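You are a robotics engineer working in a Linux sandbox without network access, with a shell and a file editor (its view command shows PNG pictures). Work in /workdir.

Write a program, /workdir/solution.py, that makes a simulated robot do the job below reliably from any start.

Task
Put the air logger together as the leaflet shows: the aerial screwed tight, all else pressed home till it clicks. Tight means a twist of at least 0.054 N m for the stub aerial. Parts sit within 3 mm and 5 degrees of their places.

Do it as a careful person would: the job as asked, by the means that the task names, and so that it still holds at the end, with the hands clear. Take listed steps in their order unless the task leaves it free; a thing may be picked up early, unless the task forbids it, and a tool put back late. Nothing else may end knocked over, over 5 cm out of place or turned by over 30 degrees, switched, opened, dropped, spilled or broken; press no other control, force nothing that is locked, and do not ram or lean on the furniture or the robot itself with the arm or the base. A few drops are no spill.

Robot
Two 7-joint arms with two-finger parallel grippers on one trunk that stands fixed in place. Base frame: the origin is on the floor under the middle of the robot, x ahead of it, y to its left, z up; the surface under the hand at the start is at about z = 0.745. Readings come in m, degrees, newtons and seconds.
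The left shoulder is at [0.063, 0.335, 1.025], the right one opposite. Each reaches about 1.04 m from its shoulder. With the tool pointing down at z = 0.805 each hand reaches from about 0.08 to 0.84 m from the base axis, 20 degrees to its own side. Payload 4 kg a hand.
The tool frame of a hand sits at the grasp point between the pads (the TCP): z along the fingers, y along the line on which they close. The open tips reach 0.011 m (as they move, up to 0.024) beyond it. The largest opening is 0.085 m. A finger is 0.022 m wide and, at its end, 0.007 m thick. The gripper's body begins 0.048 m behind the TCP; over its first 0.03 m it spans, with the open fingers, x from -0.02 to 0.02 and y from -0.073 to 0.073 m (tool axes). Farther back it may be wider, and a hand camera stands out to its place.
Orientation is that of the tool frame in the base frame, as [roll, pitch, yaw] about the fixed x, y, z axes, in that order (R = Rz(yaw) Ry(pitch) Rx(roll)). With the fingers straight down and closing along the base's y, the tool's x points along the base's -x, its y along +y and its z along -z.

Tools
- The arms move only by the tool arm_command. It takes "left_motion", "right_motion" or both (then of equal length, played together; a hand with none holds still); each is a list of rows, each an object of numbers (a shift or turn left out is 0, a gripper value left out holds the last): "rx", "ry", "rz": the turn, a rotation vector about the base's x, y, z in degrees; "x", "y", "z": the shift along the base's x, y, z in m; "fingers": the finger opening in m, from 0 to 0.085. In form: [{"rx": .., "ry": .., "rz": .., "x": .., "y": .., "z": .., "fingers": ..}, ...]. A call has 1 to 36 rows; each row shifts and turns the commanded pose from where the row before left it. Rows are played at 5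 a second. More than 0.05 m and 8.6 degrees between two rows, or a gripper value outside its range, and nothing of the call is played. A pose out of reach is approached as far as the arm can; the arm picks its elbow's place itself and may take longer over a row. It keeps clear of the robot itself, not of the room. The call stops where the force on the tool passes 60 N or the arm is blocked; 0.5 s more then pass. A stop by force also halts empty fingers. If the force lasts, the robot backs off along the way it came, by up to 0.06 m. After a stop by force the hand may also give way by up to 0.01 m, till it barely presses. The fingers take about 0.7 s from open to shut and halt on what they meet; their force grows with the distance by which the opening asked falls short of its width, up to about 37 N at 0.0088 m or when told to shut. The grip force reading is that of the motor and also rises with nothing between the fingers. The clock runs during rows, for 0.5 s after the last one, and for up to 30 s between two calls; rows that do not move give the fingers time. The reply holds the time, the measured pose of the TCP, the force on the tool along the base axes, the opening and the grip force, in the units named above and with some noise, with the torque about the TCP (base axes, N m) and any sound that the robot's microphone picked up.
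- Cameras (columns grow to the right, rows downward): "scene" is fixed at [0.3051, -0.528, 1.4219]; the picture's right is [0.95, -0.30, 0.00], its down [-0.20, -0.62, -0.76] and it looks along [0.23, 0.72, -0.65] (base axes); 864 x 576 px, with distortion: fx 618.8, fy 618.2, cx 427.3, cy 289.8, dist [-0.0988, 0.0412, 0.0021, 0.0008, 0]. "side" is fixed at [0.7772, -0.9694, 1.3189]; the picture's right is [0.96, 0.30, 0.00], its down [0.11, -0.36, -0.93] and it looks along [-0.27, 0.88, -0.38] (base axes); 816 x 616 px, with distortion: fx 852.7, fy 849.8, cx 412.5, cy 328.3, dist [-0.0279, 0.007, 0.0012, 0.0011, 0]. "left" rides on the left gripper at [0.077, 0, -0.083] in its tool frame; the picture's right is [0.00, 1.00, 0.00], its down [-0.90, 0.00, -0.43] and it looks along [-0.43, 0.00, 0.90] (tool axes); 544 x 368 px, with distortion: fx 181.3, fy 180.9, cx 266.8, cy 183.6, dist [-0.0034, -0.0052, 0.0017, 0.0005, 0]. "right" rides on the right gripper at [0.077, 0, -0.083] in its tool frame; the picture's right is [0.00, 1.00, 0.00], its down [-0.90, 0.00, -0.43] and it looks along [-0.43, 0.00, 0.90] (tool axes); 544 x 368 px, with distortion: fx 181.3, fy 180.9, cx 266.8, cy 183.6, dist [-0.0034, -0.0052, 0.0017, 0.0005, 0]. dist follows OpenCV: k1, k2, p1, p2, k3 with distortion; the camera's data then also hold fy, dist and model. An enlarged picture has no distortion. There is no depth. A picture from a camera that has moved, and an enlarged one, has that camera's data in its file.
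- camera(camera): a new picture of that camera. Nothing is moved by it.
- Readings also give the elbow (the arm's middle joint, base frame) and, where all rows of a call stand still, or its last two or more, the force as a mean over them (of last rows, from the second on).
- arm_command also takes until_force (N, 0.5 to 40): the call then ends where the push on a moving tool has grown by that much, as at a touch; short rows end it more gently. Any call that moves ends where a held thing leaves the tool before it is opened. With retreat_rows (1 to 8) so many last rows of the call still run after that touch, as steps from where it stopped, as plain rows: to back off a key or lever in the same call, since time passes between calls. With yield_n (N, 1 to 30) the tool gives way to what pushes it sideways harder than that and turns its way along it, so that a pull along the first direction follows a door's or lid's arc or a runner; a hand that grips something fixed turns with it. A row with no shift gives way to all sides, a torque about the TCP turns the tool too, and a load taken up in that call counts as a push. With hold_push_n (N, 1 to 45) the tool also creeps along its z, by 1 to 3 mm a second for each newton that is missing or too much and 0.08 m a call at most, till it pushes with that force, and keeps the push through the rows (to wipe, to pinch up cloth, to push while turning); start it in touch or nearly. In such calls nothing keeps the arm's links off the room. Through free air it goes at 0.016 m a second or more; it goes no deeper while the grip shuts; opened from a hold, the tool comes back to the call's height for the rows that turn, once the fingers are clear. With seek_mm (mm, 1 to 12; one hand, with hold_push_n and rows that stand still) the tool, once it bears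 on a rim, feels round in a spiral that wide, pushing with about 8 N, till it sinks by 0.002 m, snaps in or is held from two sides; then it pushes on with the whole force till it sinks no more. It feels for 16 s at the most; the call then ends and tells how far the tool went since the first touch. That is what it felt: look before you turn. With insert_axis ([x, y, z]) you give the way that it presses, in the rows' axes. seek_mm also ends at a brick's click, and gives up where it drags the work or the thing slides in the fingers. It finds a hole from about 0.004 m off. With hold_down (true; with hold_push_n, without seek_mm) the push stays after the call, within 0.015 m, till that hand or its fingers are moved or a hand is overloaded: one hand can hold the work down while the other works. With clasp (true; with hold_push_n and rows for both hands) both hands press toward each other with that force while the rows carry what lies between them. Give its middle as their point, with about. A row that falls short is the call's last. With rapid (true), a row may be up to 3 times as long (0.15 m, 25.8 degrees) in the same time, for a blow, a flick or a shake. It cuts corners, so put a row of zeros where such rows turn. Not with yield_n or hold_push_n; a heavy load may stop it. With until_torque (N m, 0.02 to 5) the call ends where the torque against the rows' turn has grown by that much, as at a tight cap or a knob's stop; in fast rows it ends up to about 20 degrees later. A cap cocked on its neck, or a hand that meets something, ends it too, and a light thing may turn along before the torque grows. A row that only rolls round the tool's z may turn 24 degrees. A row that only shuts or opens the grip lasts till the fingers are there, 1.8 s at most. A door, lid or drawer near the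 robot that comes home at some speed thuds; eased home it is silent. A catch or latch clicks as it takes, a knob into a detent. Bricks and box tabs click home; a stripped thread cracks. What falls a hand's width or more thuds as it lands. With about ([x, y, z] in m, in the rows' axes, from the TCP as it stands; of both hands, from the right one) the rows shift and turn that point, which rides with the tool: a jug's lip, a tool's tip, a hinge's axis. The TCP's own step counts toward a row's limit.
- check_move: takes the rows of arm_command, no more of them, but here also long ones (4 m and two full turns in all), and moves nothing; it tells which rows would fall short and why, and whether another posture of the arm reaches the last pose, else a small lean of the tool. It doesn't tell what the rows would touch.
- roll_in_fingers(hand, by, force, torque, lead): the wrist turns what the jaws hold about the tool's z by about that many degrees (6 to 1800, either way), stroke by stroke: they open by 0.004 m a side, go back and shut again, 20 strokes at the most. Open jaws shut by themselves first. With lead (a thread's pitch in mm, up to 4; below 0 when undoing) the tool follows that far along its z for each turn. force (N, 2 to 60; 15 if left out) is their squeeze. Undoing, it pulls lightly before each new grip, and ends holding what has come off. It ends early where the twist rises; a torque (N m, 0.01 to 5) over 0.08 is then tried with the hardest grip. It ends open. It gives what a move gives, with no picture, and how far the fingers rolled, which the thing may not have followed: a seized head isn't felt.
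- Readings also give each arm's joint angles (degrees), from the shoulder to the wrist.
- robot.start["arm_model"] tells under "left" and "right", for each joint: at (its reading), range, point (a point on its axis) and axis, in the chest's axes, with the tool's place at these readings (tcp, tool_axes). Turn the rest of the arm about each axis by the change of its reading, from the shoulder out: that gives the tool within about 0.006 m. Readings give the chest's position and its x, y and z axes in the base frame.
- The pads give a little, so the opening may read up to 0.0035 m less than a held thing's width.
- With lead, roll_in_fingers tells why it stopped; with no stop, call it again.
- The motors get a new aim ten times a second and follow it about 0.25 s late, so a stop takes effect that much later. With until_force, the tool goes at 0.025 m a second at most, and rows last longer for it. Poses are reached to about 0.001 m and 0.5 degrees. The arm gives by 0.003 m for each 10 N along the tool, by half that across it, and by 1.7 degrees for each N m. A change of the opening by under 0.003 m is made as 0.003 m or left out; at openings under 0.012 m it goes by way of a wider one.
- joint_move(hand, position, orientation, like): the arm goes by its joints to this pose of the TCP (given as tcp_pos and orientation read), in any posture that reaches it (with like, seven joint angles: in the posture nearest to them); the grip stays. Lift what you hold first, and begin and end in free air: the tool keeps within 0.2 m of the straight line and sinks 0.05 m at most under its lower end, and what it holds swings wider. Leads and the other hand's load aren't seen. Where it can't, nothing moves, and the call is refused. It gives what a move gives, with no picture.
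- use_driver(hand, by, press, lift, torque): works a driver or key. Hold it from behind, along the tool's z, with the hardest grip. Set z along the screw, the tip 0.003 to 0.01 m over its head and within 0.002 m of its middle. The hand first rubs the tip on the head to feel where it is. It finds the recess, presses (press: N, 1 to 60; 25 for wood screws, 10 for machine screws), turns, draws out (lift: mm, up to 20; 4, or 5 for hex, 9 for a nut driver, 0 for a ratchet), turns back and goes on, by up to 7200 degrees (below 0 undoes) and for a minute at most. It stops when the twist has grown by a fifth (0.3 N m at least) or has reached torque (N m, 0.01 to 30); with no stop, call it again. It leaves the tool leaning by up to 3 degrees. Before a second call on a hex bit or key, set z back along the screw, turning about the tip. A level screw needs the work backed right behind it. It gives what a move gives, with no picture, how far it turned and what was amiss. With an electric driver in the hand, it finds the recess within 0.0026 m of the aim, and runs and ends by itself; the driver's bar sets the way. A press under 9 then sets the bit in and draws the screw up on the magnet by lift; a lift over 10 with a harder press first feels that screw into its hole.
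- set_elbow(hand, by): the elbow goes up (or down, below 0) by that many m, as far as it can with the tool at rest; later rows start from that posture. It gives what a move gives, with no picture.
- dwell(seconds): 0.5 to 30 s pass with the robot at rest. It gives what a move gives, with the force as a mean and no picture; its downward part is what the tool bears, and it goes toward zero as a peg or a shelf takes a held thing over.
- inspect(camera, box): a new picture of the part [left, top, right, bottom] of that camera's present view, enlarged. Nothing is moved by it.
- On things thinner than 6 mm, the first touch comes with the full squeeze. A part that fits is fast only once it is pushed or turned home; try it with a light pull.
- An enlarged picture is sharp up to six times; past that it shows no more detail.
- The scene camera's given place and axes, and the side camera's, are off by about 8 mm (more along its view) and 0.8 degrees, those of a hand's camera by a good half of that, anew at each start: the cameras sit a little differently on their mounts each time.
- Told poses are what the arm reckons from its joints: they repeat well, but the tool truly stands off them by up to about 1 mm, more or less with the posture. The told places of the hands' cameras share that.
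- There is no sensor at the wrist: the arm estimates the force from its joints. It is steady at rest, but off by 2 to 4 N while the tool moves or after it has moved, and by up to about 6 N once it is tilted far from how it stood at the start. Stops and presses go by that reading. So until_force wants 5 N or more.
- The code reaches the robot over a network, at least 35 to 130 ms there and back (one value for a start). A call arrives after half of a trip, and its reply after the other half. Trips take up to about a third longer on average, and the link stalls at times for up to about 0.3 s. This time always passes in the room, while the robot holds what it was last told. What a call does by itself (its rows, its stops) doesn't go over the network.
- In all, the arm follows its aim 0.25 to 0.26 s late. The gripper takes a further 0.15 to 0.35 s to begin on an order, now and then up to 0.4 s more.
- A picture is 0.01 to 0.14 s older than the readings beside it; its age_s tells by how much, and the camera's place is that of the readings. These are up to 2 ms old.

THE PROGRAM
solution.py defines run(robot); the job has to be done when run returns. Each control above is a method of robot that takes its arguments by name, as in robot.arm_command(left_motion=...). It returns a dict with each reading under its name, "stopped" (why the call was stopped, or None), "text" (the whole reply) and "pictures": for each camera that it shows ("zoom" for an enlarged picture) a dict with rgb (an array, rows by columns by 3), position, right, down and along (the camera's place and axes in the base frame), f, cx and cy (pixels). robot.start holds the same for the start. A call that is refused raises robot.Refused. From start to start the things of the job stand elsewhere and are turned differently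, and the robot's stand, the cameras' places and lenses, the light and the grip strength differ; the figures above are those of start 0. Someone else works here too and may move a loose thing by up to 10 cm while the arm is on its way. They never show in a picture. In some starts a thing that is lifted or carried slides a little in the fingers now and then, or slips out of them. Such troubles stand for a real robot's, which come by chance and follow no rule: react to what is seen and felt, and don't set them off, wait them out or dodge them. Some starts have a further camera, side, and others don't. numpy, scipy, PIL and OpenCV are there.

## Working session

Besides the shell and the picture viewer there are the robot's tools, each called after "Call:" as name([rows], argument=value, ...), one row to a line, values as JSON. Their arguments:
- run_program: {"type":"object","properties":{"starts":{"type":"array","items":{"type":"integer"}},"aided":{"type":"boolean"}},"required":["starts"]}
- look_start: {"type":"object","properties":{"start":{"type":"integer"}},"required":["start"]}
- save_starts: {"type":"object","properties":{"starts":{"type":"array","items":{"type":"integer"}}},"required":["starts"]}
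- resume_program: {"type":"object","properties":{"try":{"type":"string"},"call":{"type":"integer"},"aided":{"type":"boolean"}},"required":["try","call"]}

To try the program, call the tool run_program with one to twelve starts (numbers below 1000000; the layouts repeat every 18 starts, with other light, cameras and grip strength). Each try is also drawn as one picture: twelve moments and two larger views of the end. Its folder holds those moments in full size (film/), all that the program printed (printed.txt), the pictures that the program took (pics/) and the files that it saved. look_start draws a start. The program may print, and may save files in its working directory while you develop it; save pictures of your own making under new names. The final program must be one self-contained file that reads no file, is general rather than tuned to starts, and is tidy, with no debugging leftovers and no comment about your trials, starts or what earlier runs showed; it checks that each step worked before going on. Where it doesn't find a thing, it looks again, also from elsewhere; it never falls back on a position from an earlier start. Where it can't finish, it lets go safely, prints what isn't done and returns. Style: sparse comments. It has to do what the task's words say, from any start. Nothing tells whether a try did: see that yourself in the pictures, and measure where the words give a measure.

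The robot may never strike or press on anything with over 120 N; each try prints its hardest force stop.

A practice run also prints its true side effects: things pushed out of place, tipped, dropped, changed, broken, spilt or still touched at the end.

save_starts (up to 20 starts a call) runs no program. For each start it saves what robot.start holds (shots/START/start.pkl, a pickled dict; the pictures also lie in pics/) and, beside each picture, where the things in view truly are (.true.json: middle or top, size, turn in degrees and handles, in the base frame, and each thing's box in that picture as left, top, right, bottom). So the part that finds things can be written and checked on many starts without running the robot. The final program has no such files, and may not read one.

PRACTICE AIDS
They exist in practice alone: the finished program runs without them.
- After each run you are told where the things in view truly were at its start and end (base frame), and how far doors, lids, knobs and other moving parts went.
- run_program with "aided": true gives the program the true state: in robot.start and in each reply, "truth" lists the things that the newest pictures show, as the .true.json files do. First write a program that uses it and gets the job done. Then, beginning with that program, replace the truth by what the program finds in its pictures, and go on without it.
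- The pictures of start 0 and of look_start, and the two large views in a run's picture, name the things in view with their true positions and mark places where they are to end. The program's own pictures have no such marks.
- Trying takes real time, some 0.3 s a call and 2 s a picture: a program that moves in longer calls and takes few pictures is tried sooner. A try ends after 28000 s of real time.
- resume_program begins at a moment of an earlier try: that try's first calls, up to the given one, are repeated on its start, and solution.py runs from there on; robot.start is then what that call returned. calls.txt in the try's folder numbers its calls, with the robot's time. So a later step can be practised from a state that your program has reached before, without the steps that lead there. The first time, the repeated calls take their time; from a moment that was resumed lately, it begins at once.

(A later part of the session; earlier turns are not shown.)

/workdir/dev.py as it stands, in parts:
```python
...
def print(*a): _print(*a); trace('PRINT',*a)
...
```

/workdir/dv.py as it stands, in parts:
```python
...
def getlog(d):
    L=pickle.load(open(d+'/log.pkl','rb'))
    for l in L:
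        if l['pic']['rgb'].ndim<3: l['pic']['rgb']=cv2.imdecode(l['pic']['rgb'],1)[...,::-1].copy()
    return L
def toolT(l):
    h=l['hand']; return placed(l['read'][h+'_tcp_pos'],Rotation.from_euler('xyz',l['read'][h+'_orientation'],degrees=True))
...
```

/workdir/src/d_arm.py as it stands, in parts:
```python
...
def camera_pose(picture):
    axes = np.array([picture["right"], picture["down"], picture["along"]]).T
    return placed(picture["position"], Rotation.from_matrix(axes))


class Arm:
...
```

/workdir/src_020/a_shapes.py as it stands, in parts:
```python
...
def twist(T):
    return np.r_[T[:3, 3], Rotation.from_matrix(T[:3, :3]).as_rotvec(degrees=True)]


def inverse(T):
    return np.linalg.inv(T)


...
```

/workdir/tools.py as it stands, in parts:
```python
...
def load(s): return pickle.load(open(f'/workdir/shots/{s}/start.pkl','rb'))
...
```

View /workdir/pics/m.png

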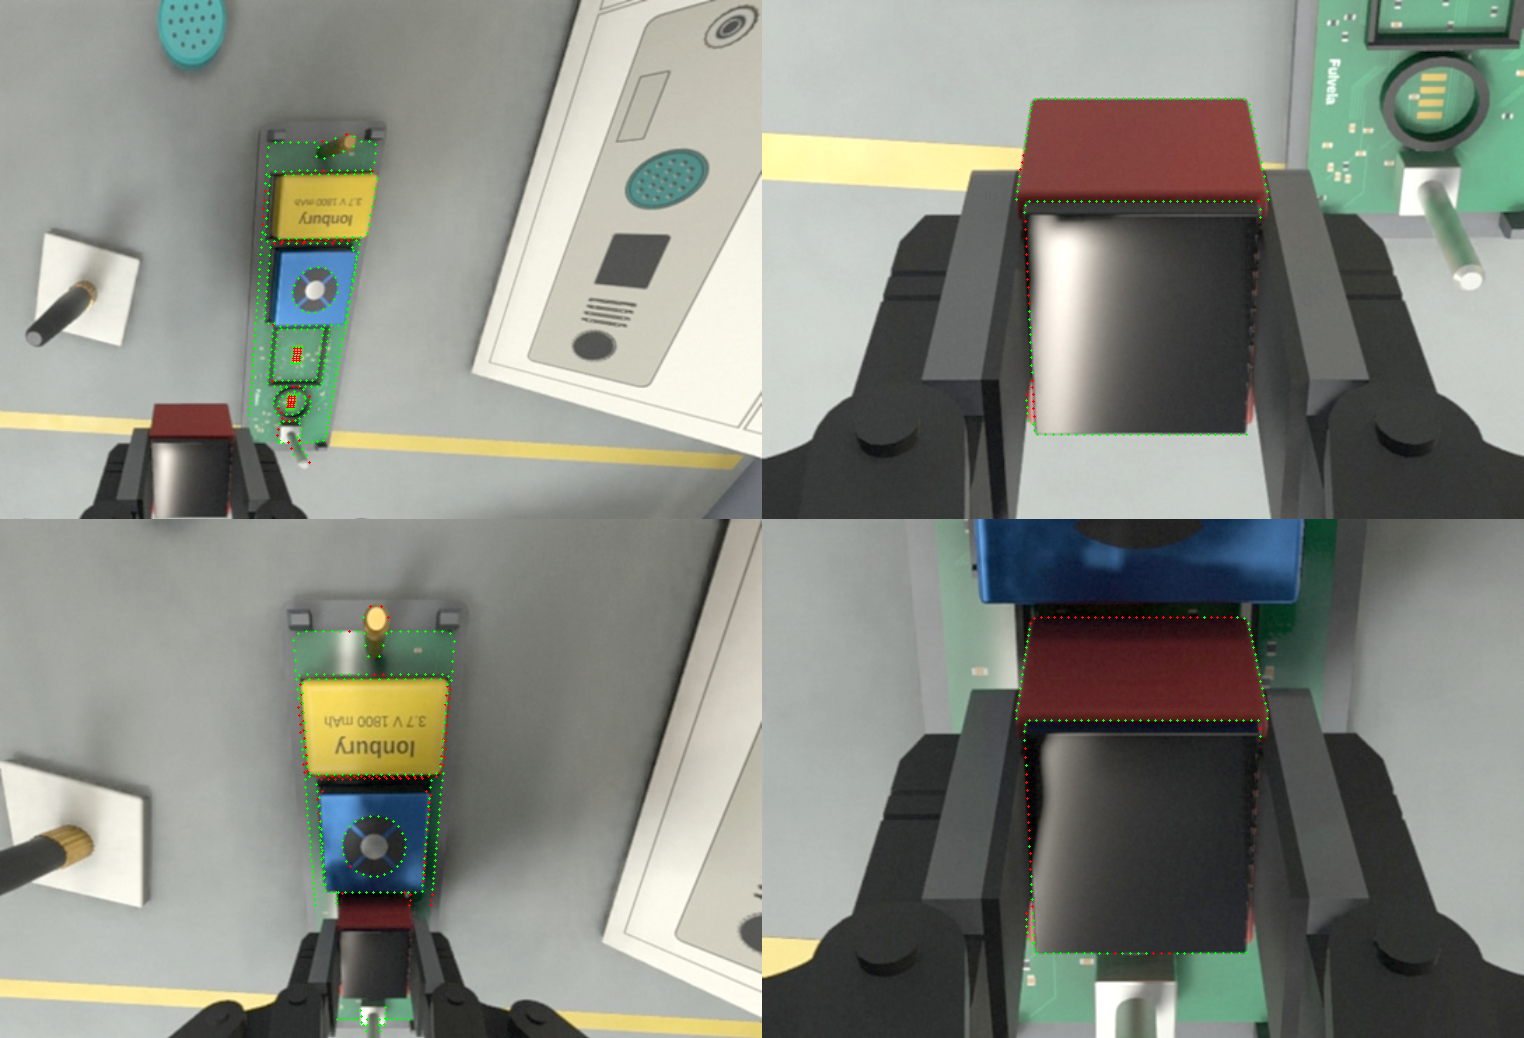

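```bash
cd /workdir && python - <<'E'
from dv import *
for run in ('021_start4','021_start6'):
    L=getlog('runs/'+run); st=pickle.load(open('shots/%s/start.pkl'%run[-1],'rb'))
    class R: pass
    r=R(); r.start=st
    for h in ('left','right'):
        arm=Arm(r,h); print(run,h,'mount',twist(arm.mount))
        D=np.array([twist(inverse(toolT(l))@camera_pose(l['pic'])@inverse(arm.mount)) for l in L if l['hand']==h])
        print(len(D),D.mean(0),D.std(0),abs(D).max(0))
        if h=='right' and run[-1]=='4':
            for l in [l for l in L if l['hand']==h][4:16]: print(l['n'],l['who'][-2:],twist(inverse(toolT(l))@camera_pose(l['pic'])@inverse(arm.mount)))
E
grep -E '^grip' runs/021_start4/trace.txt runs/021_start6/trace.txt | cut -c1-130;  n=$(grep -n 'DONE dust' runs/021_start4/trace.txt | cut -d: -f1); sed -n "$((n+16)),$((n+32))p" runs/021_start4/trace.txt | cut -c1-170
```

```text
021_start4 left mount [ 76.95  -0.3  -83.37 -20.02 -20.09  88.35]
52 [ 0.2   0.5  -0.03 -0.08  0.14  0.01] [0.18 0.24 0.26 0.08 0.06 0.1 ] [0.59 1.02 0.57 0.25 0.24 0.5 ]
021_start4 right mount [ 75.96   0.4  -82.73 -19.98 -20.04  88.36]
146 [ 1.33 -0.03  0.16 -0.07 -0.    0.01] [0.6  0.81 0.21 0.07 0.09 0.03] [2.32 1.66 0.74 0.2  0.19 0.07]
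101 ['look', 'look'] [ 2.3  -0.18  0.08 -0.13  0.01 -0.  ]
103 ['look', 'look'] [ 2.13 -0.53  0.29 -0.17  0.07  0.01]
106 ['look', 'look'] [ 2.08 -0.42  0.08 -0.2   0.06  0.02]
111 ['look', 'look'] [ 1.38  0.99  0.05 -0.05 -0.04  0.03]
112 ['regauge', 'look'] [ 1.37  0.98  0.14 -0.05 -0.04  0.03]
116 ['look', 'look'] [ 1.59  0.81 -0.05 -0.07 -0.04  0.04]
117 ['regauge', 'look'] [ 1.68  0.82 -0.16 -0.06 -0.05  0.04]
126 ['regauge', 'look'] [ 1.45  0.46  0.06 -0.02 -0.06  0.04]
128 ['look', 'look'] [ 1.41  0.66  0.14 -0.02 -0.07  0.04]
129 ['regauge', 'look'] [ 1.4   0.54  0.23 -0.   -0.08  0.04]
138 ['regauge', 'look'] [ 1.06  0.8   0.37 -0.03 -0.05 -0.03]
140 ['look', 'look'] [ 1.28  0.76 -0.12 -0.01 -0.04 -0.02]
021_start6 left mount [ 76.75   0.17 -83.83 -19.84 -20.02  88.31]
132 [ 0.06  0.11  0.1  -0.17 -0.07 -0.04] [0.17 0.17 0.21 0.06 0.06 0.03] [0.52 0.5  0.74 0.3  0.2  0.1 ]
021_start6 right mount [ 78.1    1.   -82.5  -19.9  -20.05  88.28]
8 [-1.54 -1.48  0.   -0.15 -0.04  0.02] [0.78 0.77 0.13 0.05 0.03 0.01] [2.19 2.06 0.22 0.2  0.09 0.03]
runs/021_start4/trace.txt:grip 1.0 [ 0.6  -0.55  0.32 -0.19  0.    0.14] true-est [ 0.23 -0.02 -0.42] tilt 0
runs/021_start4/trace.txt:grip 0.97 [-0.02  0.52  0.23  0.11  0.19 -0.24] true-est [ 1.58 -0.58 -0.05] tilt 0
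runs/021_start4/trace.txt:grip 0.85 [-3.17 -0.84  0.48  0.2  -0.04  1.26] true-est [-1.39  0.22  0.4 ] tilt 0
runs/021_start4/trace.txt:grip 0.92 [-2.28 -0.68  0.11  0.16 -0.02 -0.04] true-est [-1.83 -0.51  0.4 ] tilt 0
runs/021_start4/trace.txt:grip 0.94 [-0.67 -1.65  0.05  0.14 -0.09 -1.46] true-est [-0.72 -0.65 -0.05] tilt 1
runs/021_start4/trace.txt:grip 1.0 [-0.12 -0.65  0.07 -0.14 -0.19  0.02] true-est [ 1.34  0.43 -0.  ] tilt 0
runs/021_start4/trace.txt:grip 0.6 [-0.13  0.78 -0.16  0.24  0.15 -1.67] true-est [ 0.83 -0.   -0.05] tilt 1
runs/021_start4/trace.txt:grip 0.74 [-0.5  -2.4   0.51  0.28  0.12 -1.21] true-est [-1.34  0.69  1.25] tilt 1
runs/021_start4/trace.txt:grip 0.8 [-2.32 -0.61 -0.39  0.09  0.21  0.26] true-est [-0.87 -0.14  0.1 ] tilt 0
runs/021_start4/trace.txt:grip 0.36 [-1.16  1.43 -0.2   0.23 -0.16 -0.05] true-est [-1.51 -0.5   0.1 ] tilt 0
runs/021_start6/trace.txt:grip 1.0 [-0.18 -0.06  0.14  0.34 -0.03 -0.31] true-est [-1.38  0.18  0.58] tilt 0
runs/021_start6/trace.txt:grip 0.97 [-0.03 -0.   -0.61  0.29 -0.12 -0.12] true-est [-1.35  0.35 -0.05] tilt 0
runs/021_start6/trace.txt:grip 0.88 [-0.21 -0.04 -0.82  0.27 -0.19 -0.17] true-est [-1.09 -0.24  0.4 ] tilt 0
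runs/021_start6/trace.txt:grip 0.98 [ 0.11 -0.02  0.38  0.29 -0.25  0.47] true-est [-0.62 -0.02 -0.05] tilt 0
runs/021_start6/trace.txt:grip 1.0 [-0.12  0.06  0.    0.15 -0.13 -0.12] true-est [-0.42 -0.45 -0.  ] tilt 0
runs/021_start6/trace.txt:grip 0.61 [ 2.43 -0.5  -0.09  0.19 -0.04 -0.58] true-est [ 0.94  0.15 -0.04] tilt 1
runs/021_start6/trace.txt:grip 0.67 [-0.25  0.29  0.13  0.24 -0.17 -2.89] true-est [-0.71 -0.52 -0.05] tilt 1
runs/021_start6/trace.txt:grip 0.79 [-0.74  0.14  0.38  0.08 -0.33  1.75] true-est [-0.47 -0.32  1.25] tilt 2
runs/021_start6/trace.txt:grip 1.0 [-0.06  0.03 -0.46  0.04  0.    0.52] true-est [-0.84 -0.38  0.1 ] tilt 0
recheck display 0.97 [452.56  31.17 745.    -0.    -0.    17.12] [1.86 0.86 0.3 ] true-est [-1.56 -0.17  0.4 ] tilt 0
  [102] 197s fetch/pick r [452.4  31.3 803.8] [180.0, 0.1, 17.0] o=39.7 F=[-0.5, 1.0, -0.7]    
recheck display 0.97 [452.92  31.64 745.    -0.    -0.    17.15] [0.48 0.34 0.03] true-est [-1.92 -0.64  0.4 ] tilt 0
  [104] 199s fetch/pick r [453.3  31.6 776.5] [179.9, 0.1, 17.0] o=39.7 F=[1.7, -0.4, -1.0] {'until_force': 12}   
  [105] 200s pick/fingers r [453.3  31.6 776.4] [180.0, 0.1, 17.0] o=26.4 F=[1.5, -0.6, -1.1]    
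grip 0.85 [-3.17 -0.84  0.48  0.2  -0.04  1.26] true-est [-1.39  0.22  0.4 ] tilt 0
  [107] 202s fetch/pick r [452.9  32.5 797.3] [180.0, 0.1, 17.0] o=26.4 F=[1.7, -1.1, -2.1]    
  [108] 203s carry/rise r [453.2  31.7 833.2] [180.0, 0.1, 17.0] o=26.4 F=[0.1, 0.9, -2.0]    
carry 40 2
  [109] 204s carry/rise r [452.9  31.8 873.3] [180.0, 0.1, 16.9] o=26.4 F=[1.5, -0.6, -2.9]    
  [110] 210s carry/travel r [ 553.1 -122.5  873.3] [-180.0, 0.1, 93.0] o=26.0 F=[1.0, -1.8, -1.4]  q=[ 11  42 -20  82  16  60  58]  
recheck base 0.8 [614.43 -98.06 745.     0.    -0.   -85.6 ] [-0.61  0.16  0.01] true-est [-1.43 -0.94  0.5 ] tilt 0
regauge (0.91, [-0.01, -0.01, -0.0, -0.0]) (0.91, [-0.01, -0.01, -0.0, -0.0]) (0.91, [-0.19, -0.08, -0.34, 3.78]) (0.91, [-0.01, -0.01, -0.0, -0.0]) true-est [-2.05 -0.74
come_in 5.0
  [113] 212s land/come_in r [ 554.  -121.2  798.6] [-180.0, 0.1, 93.0] o=26.0 F=[1.9, -0.2, -2.4]    
  [114] 213s land/come_in r [ 614.9 -117.1  798.5] [-179.9, 0.1, 92.9] o=26.0 F=[2.7, 0.1, -1.2]    
  [115] 214s land/come_in r [ 615.6 -117.   793.6] [-180.0, 0.1, 93.0] o=26.0 F=[0.3, 0.0, 0.0]    
```

```bash
cd /workdir && python - <<'E'
from dv import *
for run in ('021_start4','021_start6','020_start1','019_start6','019_start7','018_start0'):
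    L=getlog('runs/'+run)
    for h in ('left','right'):
        ls=[l for l in L if l['hand']==h]
        if len(ls)<6: continue
        A=np.vstack([np.c_[toolT(l)[:3,:3],np.eye(3)] for l in ls]); b=np.concatenate([(camera_pose(l['pic'])-toolT(l))[:3,3] for l in ls])
        A=np.vstack([A,[0,0,30,0,0,0]]); b=np.r_[b,-83*30]
        x=np.linalg.lstsq(A,b,rcond=None)[0]; r=(A@x-b)[:-1].reshape(-1,3)
        print(run,h,len(ls),'mount',x[:3],'world',x[3:],'resid',r.std(0),abs(r).max(0))
E
head -c 1500 runs/021_start4/calls.txt; grep -n 'inspect' runs/021_start4/calls.txt | head -3; python - <<'E'
import pickle
s=pickle.load(open('/workdir/shots/4/start.pkl','rb')); print(s.keys()); print({k:v for k,v in s['pictures']['right'].items() if k!='rgb'}); print(s['right_tcp_pos'],s['right_orientation'])
E
```

```text
021_start4 left 52 mount [ 76.89   0.09 -83.  ] world [ 0.07 -0.08  0.58] resid [0.19 0.18 0.24] [0.76 0.49 0.59]
021_start4 right 146 mount [ 76.9   0.  -83. ] world [ 1.    0.48 -0.43] resid [0.18 0.19 0.22] [0.52 0.84 0.54]
021_start6 left 132 mount [ 76.89   0.01 -83.  ] world [0.08 0.06 0.64] resid [0.17 0.17 0.2 ] [0.45 0.51 0.57]
021_start6 right 8 mount [ 77.04  -0.06 -83.  ] world [-0.98  0.91 -0.56] resid [0.17 0.14 0.15] [0.32 0.28 0.29]
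020_start1 left 131 mount [ 76.86  -0.   -83.  ] world [ 0.08 -0.03  0.5 ] resid [0.19 0.19 0.18] [0.79 0.59 0.53]
020_start1 right 175 mount [ 76.9   -0.01 -83.  ] world [ 0.27  0.98 -0.35] resid [0.17 0.18 0.19] [0.53 0.47 0.95]
019_start6 left 218 mount [ 76.86   0.02 -83.  ] world [0.08 0.08 0.63] resid [0.19 0.2  0.23] [0.99 0.75 0.83]
019_start6 right 7 mount [ 77.02  -0.05 -83.  ] world [-0.92  0.92 -0.52] resid [0.21 0.08 0.08] [0.37 0.15 0.15]
019_start7 left 104 mount [ 76.88  -0.01 -83.  ] world [ 0.09 -0.    0.56] resid [0.18 0.19 0.21] [0.55 0.55 0.58]
018_start0 left 114 mount [ 76.87   0.03 -83.  ] world [-0.01 -0.1   0.5 ] resid [0.17 0.18 0.17] [0.47 0.53 0.44]
1 6.5 s joint_move
2 15.4 s joint_move
3 15.5 s inspect
4 18.0 s joint_move
5 18.1 s inspect
6 20.4 s joint_move
7 20.5 s inspect
8 23.2 s joint_move
9 23.3 s inspect
10 27.1 s joint_move
11 27.2 s inspect
12 37.1 s joint_move
13 37.2 s inspect
14 42.4 s joint_move
15 42.5 s inspect
16 47.8 s joint_move
17 47.9 s inspect
18 53.2 s joint_move
19 53.3 s inspect
20 61.2 s joint_move
21 61.3 s inspect
22 64.4 s joint_move
23 64.5 s inspect
24 68.8 s joint_move
25 68.9 s inspect
26 69.6 s inspect
27 73.7 s joint_move
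28 73.8 s inspect
29 74.3 s inspect
30 77.6 s joint_move
31 77.7 s inspect
32 78.2 s inspect
33 88.8 s joint_move
34 88.9 s inspect
35 90.4 s arm_command
36 90.5 s inspect
37 92.4 s arm_command
38 94.1 s arm_command
39 94.2 s inspect
40 95.5 s arm_command
41 96.5 s arm_command
42 102.2 s joint_move
43 102.3 s inspect
44 102.7 s inspect
45 103.9 s arm_command
46 105.3 s arm_command
47 105.4 s inspect
48 105.7 s inspect
49 106.8 s arm_command
50 107.8 s arm_command
51 108.8 s arm_command
52 109.8 s arm_command
53 111.1 s arm_command
54 114.0 s arm_command
55 115.5 s arm_command
56 116.9 s arm_command
57 117.0 s inspect
58 117.3 s inspect
59 118.6 s arm_command
60 122.8 s joint_move
61 122.9 s inspect
62 124.6 s arm_command
63 124.7 s inspect
64 126.6 s arm_command
65 128.0 s arm_command
66 128.1 s inspect
67 129.3 s arm_command
68 130.4 s arm_command
69 131.6 s arm_command
70 135.4 s joint_move
71 135.5 s inspect
72 135.8 s inspect
73 136.9 s arm_command
74 138.3 s arm_3:3 15.5 s inspect
5:5 18.1 s inspect
7:7 20.5 s inspect
dict_keys(['stopped', 'text', 'clock', 'left_tcp_pos', 'left_orientation', 'left_force', 'left_torque', 'left_opening', 'left_finger_force', 'left_joint angles', 'left_elbow', 'right_tcp_pos', 'right_orientation', 'right_force', 'right_torque', 'right_opening', 'right_finger_force', 'right_joint angles', 'right_elbow', 'chest position', 'chest axes', 'pictures', 'arm_model'])
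{'position': array([ 0.4079, -0.2468,  1.1512]), 'right': array([-1.e-04,  1.e+00, -7.e-04]), 'down': array([9.017e-01, 5.000e-04, 4.324e-01]), 'along': array([ 4.324e-01, -6.000e-04, -9.017e-01]), 'f': 181.3, 'cx': 266.8, 'cy': 183.6, 'fy': 180.9, 'dist': array([-0.0034, -0.0052,  0.0017,  0.0005,  0.    ]), 'model': 'radial', 'age_s': 0.106}
[0.484, -0.2472, 1.0686] [-180.0, 0.1, 180.0]
```

```bash
cd /workdir && cat > solution.py <<'E'
import numpy as np
def run(robot):
    def go(rows,**o):
        r=robot.arm_command(left_motion=rows,**o); return r
    def show(t,r): print(t,np.round(np.array(r['left_tcp_pos'])*1000,1),r['left_orientation'],'o',r['left_opening'],'F',r['left_force'],'T',r['left_torque'],(r['stopped'] or '')[:70],r.get('heard') or '')
    def base():
        r=robot.inspect(camera='left',box=[100,50,400,253]); print('   keys',[k for k in r if k.startswith('left')][:3],[(t['name'],t['centre'],t['yaw']) for t in r['truth'] if t['name'] in('logger base','stub aerial')])
    base()
    for k in range(7):
        go([{'fingers':0.008}]); r=go([{'z':-0.006}]); y0=r['left_orientation'][2]; show('pressed',r)
        r=go([{'rz':-6}]*24,until_torque=0.06); show('turned',r); st=r['stopped']
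        r=go([{}]*3); show('rest',r)
        d=(y0-r['left_orientation'][2])%360
        z=r['left_tcp_pos'][2]
        r=go([{'z':0.003 if st else 0.006},{}]); show('up',r); go([{'fingers':0.0214}])
        n=int(np.ceil(d/24)); r=go([{'rz':d/n}]*n+[{}]); 
        p=np.array(r['left_tcp_pos']); e=np.array([0.5700,0.2212,0.8185])-p
        r=go([dict(zip('xyz',e.tolist())),{}]); print('stroke',k,round(d)); base()
E
```

```text
(no output)
```

Call:
resume_program(try="021_start6", call=303, aided=true)

```text
start 6: the program ran to its end; ended at 543 s after 64 calls; force stops 0; side effects: none; picture: runs/022_start6/film.png
truly, at the start (base frame, m): logger base middle [0.569, 0.143, 0.768], turned -91.0 degrees; battery pack middle [0.598, 0.335, 0.753], turned -161.0 degrees; dust sensor middle [0.503, 0.277, 0.753], turned 68.0 degrees; display module middle [0.457, 0.159, 0.757], turned 64.0 degrees; gas sensor middle [0.473, 0.082, 0.754], turned -50.0 degrees; logger cover middle [0.444, -0.13, 0.759], turned -127.0 degrees; inlet cap middle [0.604, -0.15, 0.753], turned -99.0 degrees; menu knob middle [0.665, 0.126, 0.753], turned 31.0 degrees; stub aerial middle [0.637, -0.04, 0.79], turned 57.0 degrees; aerial holder middle [0.637, -0.04, 0.752], turned -123.0 degrees; steel thumb nut middle [0.595, -0.458, 0.849], turned -90.0 degrees
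truly, at the end (base frame, m): logger base middle [0.566, 0.146, 0.768], turned -91.0 degrees; battery pack middle [0.567, 0.201, 0.761], turned 89.0 degrees; dust sensor middle [0.566, 0.164, 0.761], turned -1.0 degrees; display module middle [0.566, 0.124, 0.764], turned 89.0 degrees; gas sensor middle [0.565, 0.093, 0.762], turned 70.0 degrees; logger cover middle [0.566, 0.146, 0.765], turned -91.0 degrees; inlet cap middle [0.566, 0.164, 0.782], turned -149.0 degrees; menu knob middle [0.565, 0.074, 0.788], turned 135.0 degrees; stub aerial middle [0.567, 0.224, 0.82], turned -174.0 degrees; aerial holder middle [0.637, -0.04, 0.752], turned -123.0 degrees; air logger leaflet middle [0.87, 0.148, 0.878], turned -102.0 degrees
 o 0.012 F [1.5, -0.2, -2.6] T [0.21, 0.32, 0.02]  
stroke 2 4
   keys [] [('logger base', [0.567, 0.145, 0.768], -91.0), ('stub aerial', [0.569, 0.223, 0.82], -114.0)]
pressed [570.8 221.9 818.8] [-179.7, 0.0, -32.1] o 0.0124 F [-1.8, 2.3, 10.9] T [0.03, -0.05, -0.04]  
turned [570.5 221.7 818.8] [-179.8, 0.2, -38.8] o 0.0124 F [0.7, 2.1, -0.7] T [-0.04, 0.14, -0.05] stopped in row 3 (left hand): the torque grew by the amount asked; the 
rest [570.6 221.7 818.8] [-179.8, 0.2, -38.8] o 0.0124 F [0.5, 1.2, -0.9] T [-0.06, 0.14, -0.04]  
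up [570.6 221.5 820.7] [-179.6, 0.3, -38.8] o 0.0124 F [0.9, -0.7, -2.6] T [0.34, 0.17, 0.0]  
stroke 3 7
   keys [] [('logger base', [0.567, 0.145, 0.768], -91.0), ('stub aerial', [0.569, 0.223, 0.82], -120.0)]
pressed [569.6 222.2 819.1] [-179.5, 0.2, -32.1] o 0.0124 F [-2.5, 0.8, 11.4] T [0.33, 0.3, -0.01]  
turned [568.7 221.8 819. ] [-179.7, 0.1, -69.3] o 0.0124 F [0.9, 0.4, 1.2] T [0.25, 0.35, 0.02] stopped in row 8 (left hand): the torque grew by the amount asked; the 
rest [568.8 221.8 819.1] [-179.7, 0.1, -69.4] o 0.0124 F [0.8, -0.3, 0.9] T [0.22, 0.35, 0.01]  
up [569.7 221.7 821. ] [-179.7, 0.3, -69.4] o 0.0124 F [1.5, 0.3, -2.8] T [0.11, 0.3, -0.08]  
stroke 4 37
   keys [] [('logger base', [0.567, 0.146, 0.768], -91.0), ('stub aerial', [0.568, 0.224, 0.82], -157.0)]
pressed [570.  222.  818.5] [-179.6, 0.0, -32.2] o 0.0124 F [-0.2, 1.7, 10.8] T [0.11, 0.3, -0.13]  
turned [569.8 221.8 818.5] [-179.7, 0.2, -38.2] o 0.0124 F [-0.4, -0.2, 0.3] T [0.36, 0.01, -0.01] stopped in row 3 (left hand): the torque grew by the amount asked; the 
rest [569.9 221.8 818.5] [-179.7, 0.2, -38.3] o 0.0124 F [-0.7, -0.5, 0.2] T [0.33, 0.01, -0.01]  
up [570.  221.6 821. ] [-179.5, 0.3, -38.3] o 0.0124 F [0.5, -0.5, -1.2] T [0.23, 0.04, -0.08]  
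stroke 5 6
   keys [] [('logger base', [0.566, 0.146, 0.768], -91.0), ('stub aerial', [0.568, 0.224, 0.82], -163.0)]
pressed [570.6 222.  818.4] [-179.6, 0.3, -32.0] o 0.012 F [-2.2, 0.2, 11.3] T [0.33, 0.28, 0.0]  
turned [570.2 221.5 818.4] [-179.7, 0.4, -43.1] o 0.012 F [-0.6, -0.2, -0.3] T [0.26, 0.01, -0.01] stopped in row 4 (left hand): the torque grew by the amount asked; the 
rest [570.2 221.5 818.4] [-179.7, 0.4, -43.1] o 0.012 F [-0.3, -1.2, -0.5] T [0.25, 0.0, -0.01]  
up [570.  221.4 820.7] [-179.5, 0.5, -43.1] o 0.012 F [0.6, -0.8, -2.7] T [0.23, 0.14, -0.08]  
stroke 6 11
   keys [] [('logger base', [0.566, 0.146, 0.768], -91.0), ('stub aerial', [0.567, 0.224, 0.82], -174.0)]
```

```bash
cd /workdir && ls src && cat > solution.py <<'E'
import numpy as np
def run(robot):
    def go(rows,**o): return robot.arm_command(left_motion=rows,**o)
    def show(t,r): print(t,round(r['clock']),np.round(np.array(r['left_tcp_pos'])*1000,1),r['left_orientation'],'o',r['left_opening'],(r['stopped'] or '')[:70],r.get('heard') or '',{k:v for k,v in r.items() if 'roll' in k})
    def base():
        r=robot.inspect(camera='left',box=[100,50,400,253]); print('     ',[(t['centre'],t['yaw']) for t in r['truth'] if t['name'] in('logger base','stub aerial')])
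    def home(r):
        d=(-32-r['left_orientation'][2]+180)%360-180; n=max(1,int(np.ceil(abs(d)/24))); r=go([{'rz':d/n}]*n+[{}])
        e=np.array([0.5700,0.2212,0.8185])-np.array(r['left_tcp_pos']); return go([dict(zip('xyz',e.tolist())),{}])
    base()
    for k in range(8):
        r=robot.roll_in_fingers(hand='left',by=144,force=30,torque=0.07,lead=1.0); show('roll',r); base(); home(r)
    for k in range(3):
        go([{'fingers':0.008}]); go([{'z':-0.006}]); go([{'rz':-6}]*4); r=go([{'z':0.006},{}]); r=go([{'fingers':0.0214}]); show('nudge',r); base(); home(r)
E
```

```text
a_shapes.py
b_models.py
c_fit.py
d_arm.py
e_find.py
f_bench.py
g_hands.py
h_job.py
```

Call:
resume_program(try="021_start6", call=303, aided=true)

```text
start 6: the program ran to its end; ended at 616 s after 57 calls; force stops 0; side effects: none; picture: runs/023_start6/film.png
truly, at the start (base frame, m): logger base middle [0.569, 0.143, 0.768], turned -91.0 degrees; battery pack middle [0.598, 0.335, 0.753], turned -161.0 degrees; dust sensor middle [0.503, 0.277, 0.753], turned 68.0 degrees; display module middle [0.457, 0.159, 0.757], turned 64.0 degrees; gas sensor middle [0.473, 0.082, 0.754], turned -50.0 degrees; logger cover middle [0.444, -0.13, 0.759], turned -127.0 degrees; inlet cap middle [0.604, -0.15, 0.753], turned -99.0 degrees; menu knob middle [0.665, 0.126, 0.753], turned 31.0 degrees; stub aerial middle [0.637, -0.04, 0.79], turned 57.0 degrees; aerial holder middle [0.637, -0.04, 0.752], turned -123.0 degrees; steel thumb nut middle [0.595, -0.458, 0.849], turned -90.0 degrees
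truly, at the end (base frame, m): logger base middle [0.559, 0.148, 0.768], turned -94.0 degrees; display module middle [0.558, 0.126, 0.764], turned 86.0 degrees; gas sensor middle [0.556, 0.095, 0.762], turned 67.0 degrees; logger cover middle [0.559, 0.148, 0.765], turned -94.0 degrees; inlet cap middle [0.561, 0.166, 0.782], turned -152.0 degrees; menu knob middle [0.555, 0.077, 0.788], turned 132.0 degrees; stub aerial middle [0.565, 0.226, 0.819], turned 54.0 degrees; aerial holder middle [0.637, -0.04, 0.752], turned -123.0 degrees; air logger leaflet middle [0.87, 0.148, 0.878], turned -102.0 degrees; steel thumb nut middle [0.595, -0.458, 0.849], turned -90.0 degrees; fan guard middle [0.595, -0.5, 0.839], turned -90.0 degrees; dust filter middle [0.595, -0.5, 0.831], turned -90.0 degrees; fan shroud middle [0.595, -0.5, 0.822], turned -90.0 degrees
      [([0.568, 0.143, 0.768], -92.0), ([0.57, 0.221, 0.82], -87.0)]
roll 491 [570.7 222.3 819.6] [179.9, 0.0, -175.8] o 0.0189   {'fingers rolled': 144.0}
      [([0.567, 0.144, 0.768], -92.0), ([0.569, 0.222, 0.82], 129.0)]
roll 504 [568.9 222.4 818.1] [-180.0, 0.1, -175.7] o 0.0189   {'fingers rolled': 144.0}
      [([0.567, 0.144, 0.768], -92.0), ([0.569, 0.222, 0.82], -15.0)]
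roll 516 [571.6 221.8 819. ] [179.8, 0.0, -176.1] o 0.0189   {'fingers rolled': 144.0}
      [([0.567, 0.143, 0.768], -93.0), ([0.571, 0.221, 0.819], -160.0)]
roll 536 [569.8 222.1 818.8] [-180.0, 0.0, -110.8] o 0.0189 the twist at the wrist rose to the torque asked for  {'fingers rolled': 110.0}
      [([0.563, 0.145, 0.768], -95.0), ([0.569, 0.223, 0.819], 61.0)]
roll 550 [569.8 222.1 819.2] [179.8, 0.0, -33.3] o 0.0189 the twist at the wrist rose to the torque asked for  {'fingers rolled': 2.0}
      [([0.562, 0.145, 0.768], -94.0), ([0.568, 0.222, 0.819], 58.0)]
roll 564 [570.3 221.5 818.1] [179.9, 0.1, -34.4] o 0.0189 the twist at the wrist rose to the torque asked for  {'fingers rolled': 2.0}
      [([0.562, 0.144, 0.768], -94.0), ([0.568, 0.222, 0.819], 58.0)]
roll 578 [570.5 221.6 818.3] [-179.9, 0.0, -34.2] o 0.0189 the twist at the wrist rose to the torque asked for  {'fingers rolled': 1.0}
      [([0.562, 0.145, 0.768], -94.0), ([0.568, 0.223, 0.819], 58.0)]
roll 591 [570.  221.5 817.9] [-179.8, 0.0, -34.3] o 0.0189 the twist at the wrist rose to the torque asked for  {'fingers rolled': 2.0}
      [([0.562, 0.145, 0.768], -94.0), ([0.567, 0.223, 0.819], 59.0)]
nudge 598 [570.4 221.3 819. ] [-179.8, 0.1, -56.2] o 0.0212   {}
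      [([0.562, 0.146, 0.768], -94.0), ([0.567, 0.224, 0.819], 54.0)]
nudge 606 [570.5 221.7 819.1] [-179.6, -0.1, -55.9] o 0.0212   {}
      [([0.561, 0.148, 0.768], -94.0), ([0.566, 0.226, 0.819], 54.0)]
nudge 614 [569.9 220.9 818.5] [-180.0, 0.0, -56.1] o 0.0212   {}
      [([0.559, 0.148, 0.768], -94.0), ([0.565, 0.226, 0.819], 54.0)]
```

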